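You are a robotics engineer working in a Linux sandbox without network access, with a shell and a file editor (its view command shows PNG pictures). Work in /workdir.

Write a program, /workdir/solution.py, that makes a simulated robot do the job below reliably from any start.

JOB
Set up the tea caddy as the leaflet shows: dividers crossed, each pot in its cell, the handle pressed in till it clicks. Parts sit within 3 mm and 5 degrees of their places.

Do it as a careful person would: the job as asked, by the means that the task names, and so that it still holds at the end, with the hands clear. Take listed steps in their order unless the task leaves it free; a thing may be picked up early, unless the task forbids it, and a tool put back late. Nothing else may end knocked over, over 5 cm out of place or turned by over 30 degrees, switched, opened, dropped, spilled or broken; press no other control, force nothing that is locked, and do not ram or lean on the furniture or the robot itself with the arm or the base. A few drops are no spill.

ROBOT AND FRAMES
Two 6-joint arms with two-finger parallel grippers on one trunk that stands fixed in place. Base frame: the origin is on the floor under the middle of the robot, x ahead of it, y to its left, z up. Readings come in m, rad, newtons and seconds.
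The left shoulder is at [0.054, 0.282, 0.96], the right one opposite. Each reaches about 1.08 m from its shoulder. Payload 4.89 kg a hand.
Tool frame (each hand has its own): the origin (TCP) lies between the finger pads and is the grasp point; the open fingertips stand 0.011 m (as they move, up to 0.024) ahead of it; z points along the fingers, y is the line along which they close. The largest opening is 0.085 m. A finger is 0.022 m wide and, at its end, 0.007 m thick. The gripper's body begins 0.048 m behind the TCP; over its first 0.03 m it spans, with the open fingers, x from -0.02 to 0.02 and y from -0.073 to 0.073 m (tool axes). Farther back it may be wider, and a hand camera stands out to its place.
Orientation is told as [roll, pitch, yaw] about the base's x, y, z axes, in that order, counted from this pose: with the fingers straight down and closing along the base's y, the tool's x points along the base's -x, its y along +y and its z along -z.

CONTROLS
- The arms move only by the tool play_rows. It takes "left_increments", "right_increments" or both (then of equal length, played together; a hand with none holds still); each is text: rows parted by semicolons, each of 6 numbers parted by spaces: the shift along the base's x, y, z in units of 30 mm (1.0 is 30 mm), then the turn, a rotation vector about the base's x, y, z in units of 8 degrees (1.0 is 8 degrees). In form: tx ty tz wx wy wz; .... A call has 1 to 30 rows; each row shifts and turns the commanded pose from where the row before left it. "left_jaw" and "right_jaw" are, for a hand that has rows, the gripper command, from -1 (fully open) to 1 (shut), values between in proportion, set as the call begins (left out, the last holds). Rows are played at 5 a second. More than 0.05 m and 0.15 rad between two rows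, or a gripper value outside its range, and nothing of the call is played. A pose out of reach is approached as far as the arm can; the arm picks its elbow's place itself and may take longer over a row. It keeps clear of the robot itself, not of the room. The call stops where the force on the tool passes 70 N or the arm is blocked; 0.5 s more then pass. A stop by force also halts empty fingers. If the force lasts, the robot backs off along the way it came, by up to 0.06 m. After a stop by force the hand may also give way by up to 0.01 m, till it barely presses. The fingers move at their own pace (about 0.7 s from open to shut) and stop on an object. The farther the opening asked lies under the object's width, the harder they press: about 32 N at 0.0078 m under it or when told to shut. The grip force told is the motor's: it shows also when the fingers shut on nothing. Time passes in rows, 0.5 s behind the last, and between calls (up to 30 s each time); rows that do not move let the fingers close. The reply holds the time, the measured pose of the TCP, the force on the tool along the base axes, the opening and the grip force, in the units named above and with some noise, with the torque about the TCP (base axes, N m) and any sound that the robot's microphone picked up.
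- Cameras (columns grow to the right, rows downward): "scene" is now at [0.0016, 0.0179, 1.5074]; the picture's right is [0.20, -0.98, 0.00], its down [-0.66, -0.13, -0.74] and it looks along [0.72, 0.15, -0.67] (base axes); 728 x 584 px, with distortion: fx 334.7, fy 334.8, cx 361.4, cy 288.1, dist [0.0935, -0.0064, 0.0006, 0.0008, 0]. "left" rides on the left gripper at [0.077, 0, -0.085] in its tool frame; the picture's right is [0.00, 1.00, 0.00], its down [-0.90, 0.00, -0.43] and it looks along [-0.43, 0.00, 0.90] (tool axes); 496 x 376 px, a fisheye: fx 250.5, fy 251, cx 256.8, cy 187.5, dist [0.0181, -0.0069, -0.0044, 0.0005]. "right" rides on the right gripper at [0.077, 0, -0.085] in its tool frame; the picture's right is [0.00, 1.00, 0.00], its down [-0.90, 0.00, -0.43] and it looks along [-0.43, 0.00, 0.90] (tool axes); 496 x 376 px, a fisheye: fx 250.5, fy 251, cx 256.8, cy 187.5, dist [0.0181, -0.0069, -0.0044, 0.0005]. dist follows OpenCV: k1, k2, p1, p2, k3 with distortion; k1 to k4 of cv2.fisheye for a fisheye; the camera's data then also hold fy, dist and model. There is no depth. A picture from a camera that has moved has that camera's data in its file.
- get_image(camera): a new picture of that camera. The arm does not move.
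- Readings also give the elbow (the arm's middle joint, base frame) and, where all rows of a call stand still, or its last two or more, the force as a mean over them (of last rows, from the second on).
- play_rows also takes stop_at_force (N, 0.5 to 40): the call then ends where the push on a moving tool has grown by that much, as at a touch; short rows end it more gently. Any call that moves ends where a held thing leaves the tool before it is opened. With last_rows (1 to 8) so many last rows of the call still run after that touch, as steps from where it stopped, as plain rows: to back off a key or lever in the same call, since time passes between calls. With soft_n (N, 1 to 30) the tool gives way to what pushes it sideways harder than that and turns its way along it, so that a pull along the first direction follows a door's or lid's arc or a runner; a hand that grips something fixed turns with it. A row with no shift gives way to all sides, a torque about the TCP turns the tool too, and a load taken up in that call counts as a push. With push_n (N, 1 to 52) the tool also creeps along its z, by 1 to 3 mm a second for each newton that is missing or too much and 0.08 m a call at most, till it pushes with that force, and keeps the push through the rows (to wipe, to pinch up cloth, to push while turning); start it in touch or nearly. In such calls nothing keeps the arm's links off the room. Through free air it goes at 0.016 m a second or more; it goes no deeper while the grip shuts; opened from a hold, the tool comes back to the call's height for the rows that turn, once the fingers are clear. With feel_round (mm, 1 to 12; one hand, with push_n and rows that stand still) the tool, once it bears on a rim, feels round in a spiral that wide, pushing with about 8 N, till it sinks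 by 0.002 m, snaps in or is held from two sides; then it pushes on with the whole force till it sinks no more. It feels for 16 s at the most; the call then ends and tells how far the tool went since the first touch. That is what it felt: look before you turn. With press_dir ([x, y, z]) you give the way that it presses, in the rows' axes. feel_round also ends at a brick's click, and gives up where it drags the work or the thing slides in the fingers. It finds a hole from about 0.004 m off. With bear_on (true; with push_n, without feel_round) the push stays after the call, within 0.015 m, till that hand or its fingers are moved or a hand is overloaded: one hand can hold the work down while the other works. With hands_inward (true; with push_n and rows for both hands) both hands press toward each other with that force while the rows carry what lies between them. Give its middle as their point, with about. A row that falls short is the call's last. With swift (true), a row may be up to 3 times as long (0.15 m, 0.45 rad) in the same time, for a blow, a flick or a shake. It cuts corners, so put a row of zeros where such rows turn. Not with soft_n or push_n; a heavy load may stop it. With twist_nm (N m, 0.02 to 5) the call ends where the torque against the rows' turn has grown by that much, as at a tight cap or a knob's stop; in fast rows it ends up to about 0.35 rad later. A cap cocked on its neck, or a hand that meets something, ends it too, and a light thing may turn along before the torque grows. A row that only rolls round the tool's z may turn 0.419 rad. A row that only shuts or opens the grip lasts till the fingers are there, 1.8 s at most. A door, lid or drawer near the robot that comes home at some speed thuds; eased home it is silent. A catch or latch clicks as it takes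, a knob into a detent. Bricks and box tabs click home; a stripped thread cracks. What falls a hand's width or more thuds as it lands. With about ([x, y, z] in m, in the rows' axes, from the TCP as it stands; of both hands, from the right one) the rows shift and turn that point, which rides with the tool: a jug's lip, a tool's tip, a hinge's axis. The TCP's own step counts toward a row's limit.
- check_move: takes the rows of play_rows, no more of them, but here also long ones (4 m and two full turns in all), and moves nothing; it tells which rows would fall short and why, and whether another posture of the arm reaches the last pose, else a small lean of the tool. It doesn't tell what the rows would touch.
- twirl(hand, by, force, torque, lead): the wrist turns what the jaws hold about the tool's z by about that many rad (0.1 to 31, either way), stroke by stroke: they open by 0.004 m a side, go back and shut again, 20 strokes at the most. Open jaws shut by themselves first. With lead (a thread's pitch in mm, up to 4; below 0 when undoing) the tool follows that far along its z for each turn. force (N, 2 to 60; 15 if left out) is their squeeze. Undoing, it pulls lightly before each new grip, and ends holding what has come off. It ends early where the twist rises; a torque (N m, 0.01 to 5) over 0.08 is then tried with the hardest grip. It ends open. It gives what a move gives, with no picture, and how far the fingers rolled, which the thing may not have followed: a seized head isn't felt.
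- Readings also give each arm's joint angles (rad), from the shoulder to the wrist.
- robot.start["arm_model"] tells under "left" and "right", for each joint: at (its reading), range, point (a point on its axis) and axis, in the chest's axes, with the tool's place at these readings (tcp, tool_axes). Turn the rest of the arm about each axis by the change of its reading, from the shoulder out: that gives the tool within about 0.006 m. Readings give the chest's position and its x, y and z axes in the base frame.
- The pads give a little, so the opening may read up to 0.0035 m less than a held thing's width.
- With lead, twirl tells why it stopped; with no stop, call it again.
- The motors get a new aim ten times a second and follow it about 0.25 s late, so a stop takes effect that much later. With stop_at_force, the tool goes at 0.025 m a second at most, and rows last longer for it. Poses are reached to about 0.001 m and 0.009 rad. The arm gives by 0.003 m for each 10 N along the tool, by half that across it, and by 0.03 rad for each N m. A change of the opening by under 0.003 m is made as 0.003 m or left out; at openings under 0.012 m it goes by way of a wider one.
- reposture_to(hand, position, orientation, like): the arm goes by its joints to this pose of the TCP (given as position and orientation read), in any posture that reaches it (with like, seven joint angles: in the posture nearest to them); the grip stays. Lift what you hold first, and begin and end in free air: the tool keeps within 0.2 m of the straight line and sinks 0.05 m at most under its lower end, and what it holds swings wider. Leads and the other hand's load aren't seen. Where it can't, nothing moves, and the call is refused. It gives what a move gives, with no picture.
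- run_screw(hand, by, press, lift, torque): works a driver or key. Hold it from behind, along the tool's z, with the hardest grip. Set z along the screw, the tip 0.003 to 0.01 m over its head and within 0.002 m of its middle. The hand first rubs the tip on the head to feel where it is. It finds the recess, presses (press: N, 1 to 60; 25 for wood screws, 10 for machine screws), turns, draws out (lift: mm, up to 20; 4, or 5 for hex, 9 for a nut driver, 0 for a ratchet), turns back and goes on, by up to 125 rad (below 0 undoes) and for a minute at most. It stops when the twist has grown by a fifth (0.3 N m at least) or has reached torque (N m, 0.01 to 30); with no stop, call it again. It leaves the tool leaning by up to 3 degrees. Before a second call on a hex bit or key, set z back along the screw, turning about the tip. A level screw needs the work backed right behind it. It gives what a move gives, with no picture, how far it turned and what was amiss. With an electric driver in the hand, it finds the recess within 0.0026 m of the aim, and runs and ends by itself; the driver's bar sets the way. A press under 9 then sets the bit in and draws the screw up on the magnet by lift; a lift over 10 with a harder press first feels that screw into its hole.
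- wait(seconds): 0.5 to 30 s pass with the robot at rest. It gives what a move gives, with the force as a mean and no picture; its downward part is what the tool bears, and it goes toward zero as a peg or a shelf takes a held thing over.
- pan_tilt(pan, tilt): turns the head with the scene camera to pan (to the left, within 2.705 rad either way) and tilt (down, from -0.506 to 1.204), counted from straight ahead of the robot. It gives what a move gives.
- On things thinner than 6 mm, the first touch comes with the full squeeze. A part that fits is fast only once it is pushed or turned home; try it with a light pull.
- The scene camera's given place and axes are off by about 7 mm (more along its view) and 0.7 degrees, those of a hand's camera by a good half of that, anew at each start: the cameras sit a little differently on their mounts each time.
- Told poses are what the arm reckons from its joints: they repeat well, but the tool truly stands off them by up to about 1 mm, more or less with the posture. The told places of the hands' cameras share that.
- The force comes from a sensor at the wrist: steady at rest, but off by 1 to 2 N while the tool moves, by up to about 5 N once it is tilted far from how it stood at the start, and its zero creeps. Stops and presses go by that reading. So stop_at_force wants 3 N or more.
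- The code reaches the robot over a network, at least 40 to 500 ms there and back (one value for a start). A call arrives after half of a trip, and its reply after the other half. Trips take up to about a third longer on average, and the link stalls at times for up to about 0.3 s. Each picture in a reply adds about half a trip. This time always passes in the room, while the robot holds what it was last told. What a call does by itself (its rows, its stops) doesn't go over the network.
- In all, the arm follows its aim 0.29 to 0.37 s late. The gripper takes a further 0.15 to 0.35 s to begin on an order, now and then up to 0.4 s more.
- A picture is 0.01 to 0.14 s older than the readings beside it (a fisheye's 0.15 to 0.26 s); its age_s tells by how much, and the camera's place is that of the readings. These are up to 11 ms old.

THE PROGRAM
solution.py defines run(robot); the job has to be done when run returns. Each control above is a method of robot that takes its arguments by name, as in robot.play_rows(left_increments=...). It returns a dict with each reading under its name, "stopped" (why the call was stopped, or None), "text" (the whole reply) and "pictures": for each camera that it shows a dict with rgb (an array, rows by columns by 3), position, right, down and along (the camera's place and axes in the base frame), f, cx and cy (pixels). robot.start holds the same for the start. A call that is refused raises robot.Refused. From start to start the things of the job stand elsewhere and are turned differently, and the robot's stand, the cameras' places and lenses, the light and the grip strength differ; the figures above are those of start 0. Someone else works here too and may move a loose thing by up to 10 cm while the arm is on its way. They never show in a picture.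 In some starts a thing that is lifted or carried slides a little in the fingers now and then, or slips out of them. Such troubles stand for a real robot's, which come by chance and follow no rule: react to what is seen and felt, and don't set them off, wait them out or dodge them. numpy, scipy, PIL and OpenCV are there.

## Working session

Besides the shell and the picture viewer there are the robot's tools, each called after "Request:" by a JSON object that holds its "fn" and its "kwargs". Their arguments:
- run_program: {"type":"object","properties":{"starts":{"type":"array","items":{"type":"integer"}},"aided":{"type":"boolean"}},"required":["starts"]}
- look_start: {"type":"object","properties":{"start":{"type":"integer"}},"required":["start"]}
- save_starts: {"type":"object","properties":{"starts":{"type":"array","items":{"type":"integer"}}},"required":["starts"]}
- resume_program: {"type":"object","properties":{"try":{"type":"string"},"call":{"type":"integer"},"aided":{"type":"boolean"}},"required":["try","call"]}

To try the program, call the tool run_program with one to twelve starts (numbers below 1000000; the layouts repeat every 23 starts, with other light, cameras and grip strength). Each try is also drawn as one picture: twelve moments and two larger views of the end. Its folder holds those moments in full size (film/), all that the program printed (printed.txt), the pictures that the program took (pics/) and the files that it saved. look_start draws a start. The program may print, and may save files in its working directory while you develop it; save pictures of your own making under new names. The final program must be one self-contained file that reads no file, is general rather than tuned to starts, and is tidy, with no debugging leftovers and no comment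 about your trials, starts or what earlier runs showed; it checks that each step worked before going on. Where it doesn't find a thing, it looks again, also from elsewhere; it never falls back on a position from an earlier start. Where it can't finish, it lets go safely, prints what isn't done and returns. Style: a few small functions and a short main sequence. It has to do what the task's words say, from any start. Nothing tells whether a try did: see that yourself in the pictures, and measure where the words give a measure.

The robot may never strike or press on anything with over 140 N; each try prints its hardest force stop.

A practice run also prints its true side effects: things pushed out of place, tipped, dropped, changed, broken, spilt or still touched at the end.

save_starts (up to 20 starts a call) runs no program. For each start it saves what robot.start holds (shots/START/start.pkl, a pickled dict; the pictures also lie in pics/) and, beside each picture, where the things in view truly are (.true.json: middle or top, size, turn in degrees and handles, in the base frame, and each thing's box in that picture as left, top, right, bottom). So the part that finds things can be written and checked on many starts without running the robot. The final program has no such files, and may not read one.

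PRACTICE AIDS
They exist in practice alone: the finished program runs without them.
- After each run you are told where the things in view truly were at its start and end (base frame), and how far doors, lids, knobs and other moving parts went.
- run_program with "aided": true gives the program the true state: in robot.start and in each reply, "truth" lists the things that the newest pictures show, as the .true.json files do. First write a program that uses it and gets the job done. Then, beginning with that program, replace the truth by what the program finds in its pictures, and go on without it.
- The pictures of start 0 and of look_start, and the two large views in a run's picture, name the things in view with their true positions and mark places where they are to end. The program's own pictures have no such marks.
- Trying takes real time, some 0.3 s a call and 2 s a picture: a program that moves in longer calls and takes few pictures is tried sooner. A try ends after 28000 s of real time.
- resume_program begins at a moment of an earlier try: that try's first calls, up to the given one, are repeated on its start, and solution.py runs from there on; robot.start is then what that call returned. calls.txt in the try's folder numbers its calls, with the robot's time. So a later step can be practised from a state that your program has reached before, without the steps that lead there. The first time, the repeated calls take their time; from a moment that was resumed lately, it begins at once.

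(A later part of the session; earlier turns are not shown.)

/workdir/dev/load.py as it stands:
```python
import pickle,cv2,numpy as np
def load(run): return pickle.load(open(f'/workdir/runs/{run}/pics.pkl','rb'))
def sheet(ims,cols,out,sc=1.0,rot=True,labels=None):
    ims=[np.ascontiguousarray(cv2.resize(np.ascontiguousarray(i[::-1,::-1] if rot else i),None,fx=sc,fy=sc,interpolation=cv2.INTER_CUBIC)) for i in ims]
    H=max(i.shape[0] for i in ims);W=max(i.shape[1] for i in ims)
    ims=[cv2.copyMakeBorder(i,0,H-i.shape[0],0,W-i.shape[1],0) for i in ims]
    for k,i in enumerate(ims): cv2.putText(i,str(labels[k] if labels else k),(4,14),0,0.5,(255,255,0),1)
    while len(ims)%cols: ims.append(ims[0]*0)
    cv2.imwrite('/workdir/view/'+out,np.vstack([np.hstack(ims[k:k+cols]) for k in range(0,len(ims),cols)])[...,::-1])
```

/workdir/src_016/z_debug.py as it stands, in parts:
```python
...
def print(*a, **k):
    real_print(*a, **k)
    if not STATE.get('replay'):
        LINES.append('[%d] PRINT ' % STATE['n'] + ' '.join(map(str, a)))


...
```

```bash
cd /workdir; cat dev/replay.py dev/data.py dev/core.py dev/brief.sh dev/t3.py; grep -h "SLID\|slipped\|leaves\|left the" runs/016_start{11,12,7}/debug.txt | cut -c1-300 | head -20
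```

```text
"""from replay import *; scene=replay('006_start3', upto=N)"""
import glob,pickle,sys,json,io,contextlib
for _f in sorted(glob.glob('/workdir/src/[a-z]_*.py')): exec(compile(open(_f).read(),_f,'exec'))
from load import sheet
class End(BaseException): pass
def logof(name):
    return pickle.load(open((glob.glob(f'/workdir/runs/{name}/log.pkl')+glob.glob(f'/workdir/runs/{name}*/log.pkl'))[0],'rb'))
def replay(name,upto=10**9,quiet=True,hook=None):
    log=logof(name); STATE.update(n=0,t=0.,replay=True); LOG['calls'].clear(); LOG['notes'].clear()
    STATE.pop('hook',None)
    if hook: STATE['hook']=hook
    class R:
        start=log['start']; replay=True; i=0
        class Refused(Exception): pass
        def __getattr__(s,n):
            def call(**kw):
                if R.i>=min(upto,len(log['calls'])): raise End
                nm,k,rep=log['calls'][R.i]; R.i+=1
                if nm!=n: print('DIVERGED at',R.i,nm,n,file=sys.stderr); raise End
                return rep
            return call
    with contextlib.redirect_stdout(io.StringIO() if quiet else sys.stdout):
        try: run(R())
        except End: pass
    return STATE['scene']
def overlay(view,things,sc=2,gain=1.3,mask=False):
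    im=cv2.resize(np.clip(view.rgb*gain,0,255).astype(np.uint8),None,fx=sc,fy=sc,interpolation=cv2.INTER_CUBIC)
    if mask:
        m=cv2.resize(view.free.astype(np.uint8),None,fx=sc,fy=sc,interpolation=cv2.INTER_NEAREST)
        cv2.drawContours(im,cv2.findContours(m,cv2.RETR_LIST,cv2.CHAIN_APPROX_NONE)[0],-1,(255,0,255),1)
    for t in things:
        for q in visible_outline(view,t.shape,t.pose,[o for o in things if o is not t])[1]:
            x,y=np.round((q+0.5)*sc-0.5).astype(int); im[max(y,0):y+1+(sc>2),max(x,0):x+1+(sc>2)]=(0,255,255)
    return im
"""Offline pictures of a run with the truth beside them."""
from replay import *
def note(*a): pass
class FakeArm:
    def __init__(s,hand,start):
        s.hand=hand; s.correction=np.eye(4); s.calibrated=True
        s.mount=inv(s.T(start))@View(start['pictures'][hand]).told
    def T(s,r): return frame(*r[s.hand+'_position'],*r[s.hand+'_orientation'])@DOWN
def pictures(name,hand='left'):
    log=logof(name); r=dict(log['start']); arm=FakeArm(hand,r); out=[]; known={}
    def upd(rep):
        t=rep.get('truth') or []; t=t if isinstance(t,list) else t['things']
        sh=[x for x in t if x['name']=='short divider']
        for x in t:
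            if x['name']!='short divider': known[x['name']]=x
        known['shorts']=sh
    upd(r)
    for i,(n,k,rep) in enumerate(log['calls'],1):
        r.update(rep); upd(rep)
        if n=='get_image' and k['camera']==hand:
            arm.opening=r[hand+'_width']; v=View(rep['pictures'][hand],arm); v.n=i; v.truth=dict(known); v.pose=arm.T(r); v.force=r[hand+'_grasp_force']; out.append(v)
    return arm,out
def P(t,z=None): return frame(*t['centre'][:2],t['foot_top_z'][0] if z is None else z,yaw=t['yaw']*DEG)
import glob
for _f in sorted(glob.glob('/workdir/src/[a-y]_*.py')): exec(compile(open(_f).read(),_f,'exec'))
class FakeArm:
    def __init__(s,read,h,pic,correction=None):
        s.opening=read[h+'_width']; s.correction=np.eye(4) if correction is None else correction
        T=frame(*read[h+'_position'],*read[h+'_orientation'])@DOWN
        s.mount=inv(T)@View(pic).told
def overlay(view,things,sc=3,gain=1.3):
    im=cv2.resize(np.clip(view.rgb*gain,0,255).astype(np.uint8),None,fx=sc,fy=sc,interpolation=cv2.INTER_CUBIC)
    m=cv2.resize(view.free.astype(np.uint8),None,fx=sc,fy=sc,interpolation=cv2.INTER_NEAREST)
    cv2.drawContours(im,cv2.findContours(m,cv2.RETR_LIST,cv2.CHAIN_APPROX_NONE)[0],-1,(255,0,255),1)
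    for t in things:
        if t.pose is None: continue
        for q in visible_outline(view,t.shape,t.pose,[o for o in things if o is not t and o.pose is not None])[1]:
            x,y=np.round((q+0.5)*sc-0.5).astype(int); im[max(y,0):y+1+(sc>2),max(x,0):x+1+(sc>2)]=(0,255,255)
    return im
def note(*a): pass
import pickle,json,time,sys
def truth(s):
    tr={}
    for c in('scene','left','right'):
        for t in json.load(open(f'/workdir/shots/{s}/pics/000_{c}.true.json'))['things']: tr[t['name']]=t
    return tr
def true_scene(s):
    class R: start=pickle.load(open(f'/workdir/shots/{s}/start.pkl','rb'))
    sc=Scene(R); tr=truth(s)
    P=lambda n: frame(*tr[n]['centre'][:2],.74,yaw=tr[n]['yaw']*DEG)
    sc.caddy.pose=P('tea caddy'); sc.rack.pose=P('caddy handle')@frame(y=-0.051)
    assert norm(sc.parts[-1].pose[:2,3]-tr['caddy handle']['centre'][:2])<0.004
    for p in sc.parts:
        if p.shape is POT: p.pose=P(p.name)@frame(yaw=-tr[p.name]['yaw']*DEG)
    return sc
#!/bin/bash
for d in "$@"; do echo "== $d"; grep -h "TRUTH MOVED\|TRUTH SLID\|PRINT\|feel_round\|Error\|calibrated" $d/debug.txt | sed -e 's/ go l (.*) err/ go err/' -e 's/ T \[[^]]*\]//' -e "s/{'stopped.*//" -e "s/'press_dir[^}]*}//" | cut -c1-${W:-170}; echo "lowered:" $(grep -o "lowered to [-0-9.]*" $d/debug.txt | cut -d' ' -f3); echo "weak:" $(grep -E "(match|refine) .* 0\.[0-4][0-9] \(" $d/debug.txt | sed -E 's/^\[([0-9]+) [^]]*\] *(match|refine) ([a-z ]*)( r[0-9.]*)? (0\.[0-9]*) .*/\1:\3\4=\5/' | tr ' ' '_' | head -${N:-12}); tail -1 $d/debug.txt | cut -c1-22; done
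from core import *
for s in map(int,sys.argv[1:]):
    sc=true_scene(s); left=sc.arms[0]; h=sc.parts[-1]; t0=time.time()
    left.swing_limit = left.posture(raised(h.pose, 0.1) @ DOWN)[0] + 1.5 * DEG
    o=['%d'%s]
    for p,c,pl0 in [(p,sc.caddy,p.home) for p in sc.parts[:2]]+[(h,sc.rack,HANDLE_ASIDE)]+[(p,sc.caddy,p.home) for p in sc.parts[2:]]:
        pl=plan_direct(sc,p,c,pl0)
        if pl is None: o.append('%s NONE'%p.colour[:3])
        else:
            tilt=np.degrees(np.arccos(-pl.grip[2,2])); o.append('%s%.0f%s/%.1f/%.0f'%(pl.arm.hand[0],tilt,'r' if pl.rock[1,2] else '',pl.cost,1e3*clearance(sc,p,p.pose@pl.rock@pl.grip,HANDLING[p.shape].take)))
        p.carrier=c; p.local=pl0
    print(' '.join(o),'%.1fs'%(time.time()-t0),flush=True)
[18 56.5s cpu16]     TRUTH SLID short divider1 [ 0.8 -0.2 22. ] -> [ 0.7  0.6 24.4] tilt 0
[63 161.3s cpu22]     TRUTH SLID long divider [-0.2 -0.4 19.9] -> [ 0.5 -0.1 25.2] tilt 0
[107 259.1s cpu27]   go l (827.9 145.7 920.8 | 0.00 -20.00 -10.98) err [ 93.9 -98.7 -13.9] [  -4.    3. -196.] F [1.8, 0.4, -1.4] T [-0.06, 0.2, -0.04] w 0.0 24.4  stopped in row 6 (left hand): the held thing left the tool; the commanded pose is now the  {'stopped in row 6 (left hand)': 'the held th
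[107] PRINT Trying again: the tea pot slipped out.
[16 52.5s cpu17]   go l (832.5 114.9 868.1 | 0.00 0.00 -6.01) err [ 4.7 53.8 -0.2] [ -2.  -2. -90.] F [-0.1, -0.4, 0.0] T [0.04, -0.02, 0.0] w 0.0 29.1  stopped in row 8 (left hand): the held thing left the tool; the commanded pose is now the  {'stopped in row 8 (left hand)': 'the held thing left th
[16] PRINT Trying again: the first short divider slipped out.
[66 159.8s cpu30]     TRUTH SLID long divider [ 0.7 -0.5 20.4] -> [ 0.9 -0.2 22.8] tilt 0
[108 255.3s cpu34]     TRUTH SLID tea pot [ 8.1 -0.2 45.8] -> [10.5 -0.5 49.5] tilt 0
[48 125.2s cpu20]   go l (785.5 280.5 938.3 | 0.00 0.00 -3.92) err [ 6.1 83.9 -0.7] [ 4. -0.  1.] F [0.1, 0.3, -0.6] T [-0.02, 0.02, -0.01] w 0.0 26.5  stopped in row 6 (left hand): the held thing left the tool; the commanded pose is now the  {'stopped in row 6 (left hand)': 'the held thing left the
[48] PRINT Trying again: the handle slipped out.
```

```bash
cd /workdir; for r in runs/016_start{2,5,7,8,10} runs/015_start{0,1,4,6}; do echo $r $(grep "lowered" $r/debug.txt | tail -3 | grep -o "to [-0-9.]*"); done; python - <<'E'
import pickle
log=pickle.load(open('runs/016_start5/log.pkl','rb'))
for n,k,r in log['calls'][164:168]:
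    print(n,{a:b for a,b in k.items() if 'incr' not in a}); print(r['text'][:700]); 
    t=r.get('truth'); t=t if isinstance(t,list) else (t or {}).get('things',[])
    print([ (x['name'],x['centre']) for x in t if 'handle' in x['name']])
log=pickle.load(open('runs/016_start11/log.pkl','rb'))
print(log['calls'][106][2]['text'][:900])
E
```

```text
runs/016_start2 to 1.7 to 0.6 to -0.8
runs/016_start5 to 0.8 to 0.9 to -0.9
runs/016_start7 to 1.8 to 0.4 to -0.8
runs/016_start8 to 0.7 to -1.3 to -2.7
runs/016_start10 to 1.2 to 0.2 to -1.6
runs/015_start0 to 1.7 to -1.3 to -2.9
runs/015_start1 to 24.7 to 0.1 to -1.1
runs/015_start4 to 0.8 to 0.2 to -1.5
runs/015_start6 to 2.0 to 0.5 to -0.8
play_rows {}
time_s: 363.0
left_position: [0.7424, 0.091, 0.9045]
left_orientation: [0.0, -0.009, -0.042]
left_ft_force: [-0.1, -0.1, -0.5]
left_mean force: [0.07, -0.12, -0.4]
left_wrist_torque: [0.02, 0.0, 0.02]
left_width: 0.0177
left_grasp_force: 36.6
left_joint angles: [0.272, 0.709, 0.0, 1.22, 1.937, 1.573, 0.23]
left_elbow: [0.3239, 0.3389, 1.2829]
right_position: [0.4324, -0.377, 1.0989]
right_orientation: [-0.004, -0.003, -0.246]
right_ft_force: [-0.1, 0.0, 0.1]
right_mean force: [0.08, 0.07, 0.16]
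right_wrist_torque: [0.01, -0.01, 0.0]
right_width: 0.0851
right_grasp_force: 0.1
right_joint angles: [-0.25, -0.34, 0.0, 1.963, 1.627, 1.574, -0.003]
right_elbow: [-0.0758, -0.378, 1.3611]
left joint
[('caddy handle', [0.742, 0.092, 0.849])]
play_rows {'stop_at_force': 4}
time_s: 367.6
left_position: [0.7427, 0.091, 0.8712]
left_orientation: [-0.002, -0.007, -0.042]
left_ft_force: [0.5, 0.1, 0.7]
left_wrist_torque: [-0.02, 0.13, 0.0]
left_width: 0.0177
left_grasp_force: 37.0
left_joint angles: [0.272, 0.74, 0.0, 1.253, 2.002, 1.571, 0.23]
left_elbow: [0.3343, 0.336, 1.2741]
right_position: [0.4324, -0.3771, 1.0989]
right_orientation: [-0.004, -0.003, -0.246]
right_ft_force: [0.2, 0.1, 0.2]
right_wrist_torque: [-0.02, 0.01, 0.0]
right_width: 0.0851
right_grasp_force: 0.0
right_joint angles: [-0.25, -0.34, 0.0, 1.963, 1.625, 1.574, -0.003]
right_elbow: [-0.0758, -0.378, 1.3611]
left joints allow a turn about the tool's z of: [3.142, -2.793]
chest position: [0.0
[('caddy handle', [0.742, 0.092, 0.816])]
play_rows {'stop_at_force': 25}
time_s: 369.6
left_position: [0.7432, 0.0909, 0.8694]
left_orientation: [-0.002, -0.014, -0.042]
left_ft_force: [-0.3, 0.0, 0.2]
left_wrist_torque: [-0.03, -0.12, -0.02]
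left_width: 0.0177
left_grasp_force: 36.9
left_joint angles: [0.272, 0.742, 0.0, 1.258, 2.014, 1.573, 0.23]
left_elbow: [0.3352, 0.3361, 1.2731]
right_position: [0.4324, -0.3771, 1.0989]
right_orientation: [-0.004, -0.003, -0.246]
right_ft_force: [0.1, 0.0, 0.3]
right_wrist_torque: [0.0, 0.01, 0.0]
right_width: 0.0851
right_grasp_force: 0.0
right_joint angles: [-0.25, -0.34, 0.0, 1.963, 1.625, 1.574, -0.003]
right_elbow: [-0.0758, -0.378, 1.3611]
left joints allow a turn about the tool's z of: [3.142, -2.793]
chest position:
[('caddy handle', [0.743, 0.092, 0.814])]
play_rows {'left_jaw': 0.24705882352941178}
time_s: 371.9
left_position: [0.7432, 0.0909, 0.8694]
left_orientation: [-0.002, -0.013, -0.042]
left_ft_force: [0.2, 0.0, -0.1]
left_mean force: [0.23, 0.2, 0.08]
left_wrist_torque: [-0.02, 0.03, 0.0]
left_width: 0.0325
left_grasp_force: 0.0
left_joint angles: [0.272, 0.742, 0.0, 1.258, 2.012, 1.573, 0.23]
left_elbow: [0.3352, 0.3361, 1.2731]
right_position: [0.4324, -0.3771, 1.0989]
right_orientation: [-0.004, -0.003, -0.246]
right_ft_force: [0.1, 0.1, 0.5]
right_mean force: [0.11, -0.06, 0.32]
right_wrist_torque: [-0.02, 0.01, 0.0]
right_width: 0.0851
right_grasp_force: 0.1
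right_joint angles: [-0.25, -0.34, 0.0, 1.963, 1.625, 1.574, -0.003]
right_elbow: [-0.0758, -0.378, 1.3611]
left joi
[('caddy handle', [0.743, 0.092, 0.814])]
time_s: 259.1
left_position: [0.9218, 0.047, 0.9069]
left_orientation: [-0.005, -0.347, -0.386]
left_ft_force: [1.8, 0.4, -1.4]
left_wrist_torque: [-0.06, 0.2, -0.04]
left_width: 0.0
left_grasp_force: 24.4
left_joint angles: [0.251, 1.042, 0.0, 0.717, 2.103, 1.518, -0.127]
left_elbow: [0.414, 0.322, 1.1741]
right_position: [0.4264, -0.3419, 1.0425]
right_orientation: [0.0, 0.0, -0.155]
right_ft_force: [-0.1, 0.4, -0.1]
right_wrist_torque: [-0.04, 0.0, -0.01]
right_width: 0.0852
right_grasp_force: 0.1
right_joint angles: [-0.155, -0.321, 0.0, 2.094, 1.773, 1.571, 0.0]
right_elbow: [-0.0718, -0.3919, 1.363]
left joints allow a turn about the tool's z of: [2.793, -3.142]
chest position: [0.0, -0.0002, 0.9599]
chest axes: [[1.0, 0.0, 0.0], [0.0, 1.0, 0.0], [0.0, 0.0, 1.0]]
head pan, tilt: [0.218, 0.806]
stopped in row 6 (left hand): the held thing left the tool; the commanded pose is now the
```

```bash
cd /workdir/dev; python - <<'E'
import pickle,numpy as np
homes={'cardamom':(59,29.5),'sugar':(0,29.5),'tea p':(-59,29.5),'milk':(59,-29.5),'coffee':(0,-29.5),'ginger':(-59,-29.5)}
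for r in ['016_start2','016_start5','016_start7','016_start8','016_start10','015_start0','015_start1','015_start4','015_start6']:
    log=pickle.load(open(f'/workdir/runs/{r}/log.pkl','rb')); k={}
    for n,kw,rep in log['calls']:
        t=rep.get('truth') or []; t=t if isinstance(t,list) else t['things']
        for x in t: k[x['name']]=x
    c=k['tea caddy']; a=np.radians(c['yaw']); R=np.array([[np.cos(a),np.sin(a)],[-np.sin(a),np.cos(a)]])
    o=[]
    for h,p in homes.items():
        x=[v for n,v in k.items() if n.startswith(h)][0]
        q=R@(np.array(x['centre'][:2])-c['centre'][:2])*1e3
        if np.linalg.norm(q-p)>20: q=-q
        o.append('%s(%.1f,%.1f)'%(h[:3],*(q-p)))
    print(r,*o)
print(x)
E
```

```text
016_start2 car(1.0,0.5) sug(0.0,0.5) tea(0.0,-0.5) mil(1.0,0.5) cof(1.0,0.5) gin(1.0,0.5)
016_start5 car(0.6,-0.3) sug(1.5,-0.4) tea(0.5,-1.5) mil(0.6,-0.4) cof(0.6,-0.5) gin(0.5,-0.6)
016_start7 car(-0.9,0.6) sug(-1.4,-0.1) tea(-1.0,-1.0) mil(-1.1,0.2) cof(1.3,-0.9) gin(-1.1,-0.4)
016_start8 car(-0.9,-1.1) sug(-1.5,-1.2) tea(0.3,0.7) mil(-1.2,-0.3) cof(-0.4,-0.0) gin(-0.0,-0.7)
016_start10 car(-1.5,-0.5) sug(1.5,0.5) tea(0.5,-0.5) mil(0.5,-1.5) cof(0.5,-1.5) gin(0.5,-0.5)
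015_start0 car(1.7,-0.1) sug(1.5,-0.3) tea(1.2,-0.4) mil(0.8,-0.4) cof(-0.5,0.3) gin(0.3,0.3)
015_start1 car(1.4,0.4) sug(0.6,-0.2) tea(0.9,-0.0) mil(0.1,-0.1) cof(-0.4,1.2) gin(0.6,-0.7)
015_start4 car(1.9,-0.8) sug(1.8,-0.8) tea(0.8,-0.3) mil(2.3,0.0) cof(0.8,1.8) gin(1.7,-0.8)
015_start6 car(0.5,-1.3) sug(0.2,-2.0) tea(-0.8,-1.6) mil(0.4,-0.4) cof(0.4,-0.1) gin(0.9,-2.0)
{'name': 'ginger pot', 'centre': [0.717, 0.055, 0.787], 'size': [0.05, 0.05, 0.074], 'yaw': -115.0, 'tilt': 0, 'foot_top_z': [0.75, 0.824]}
```

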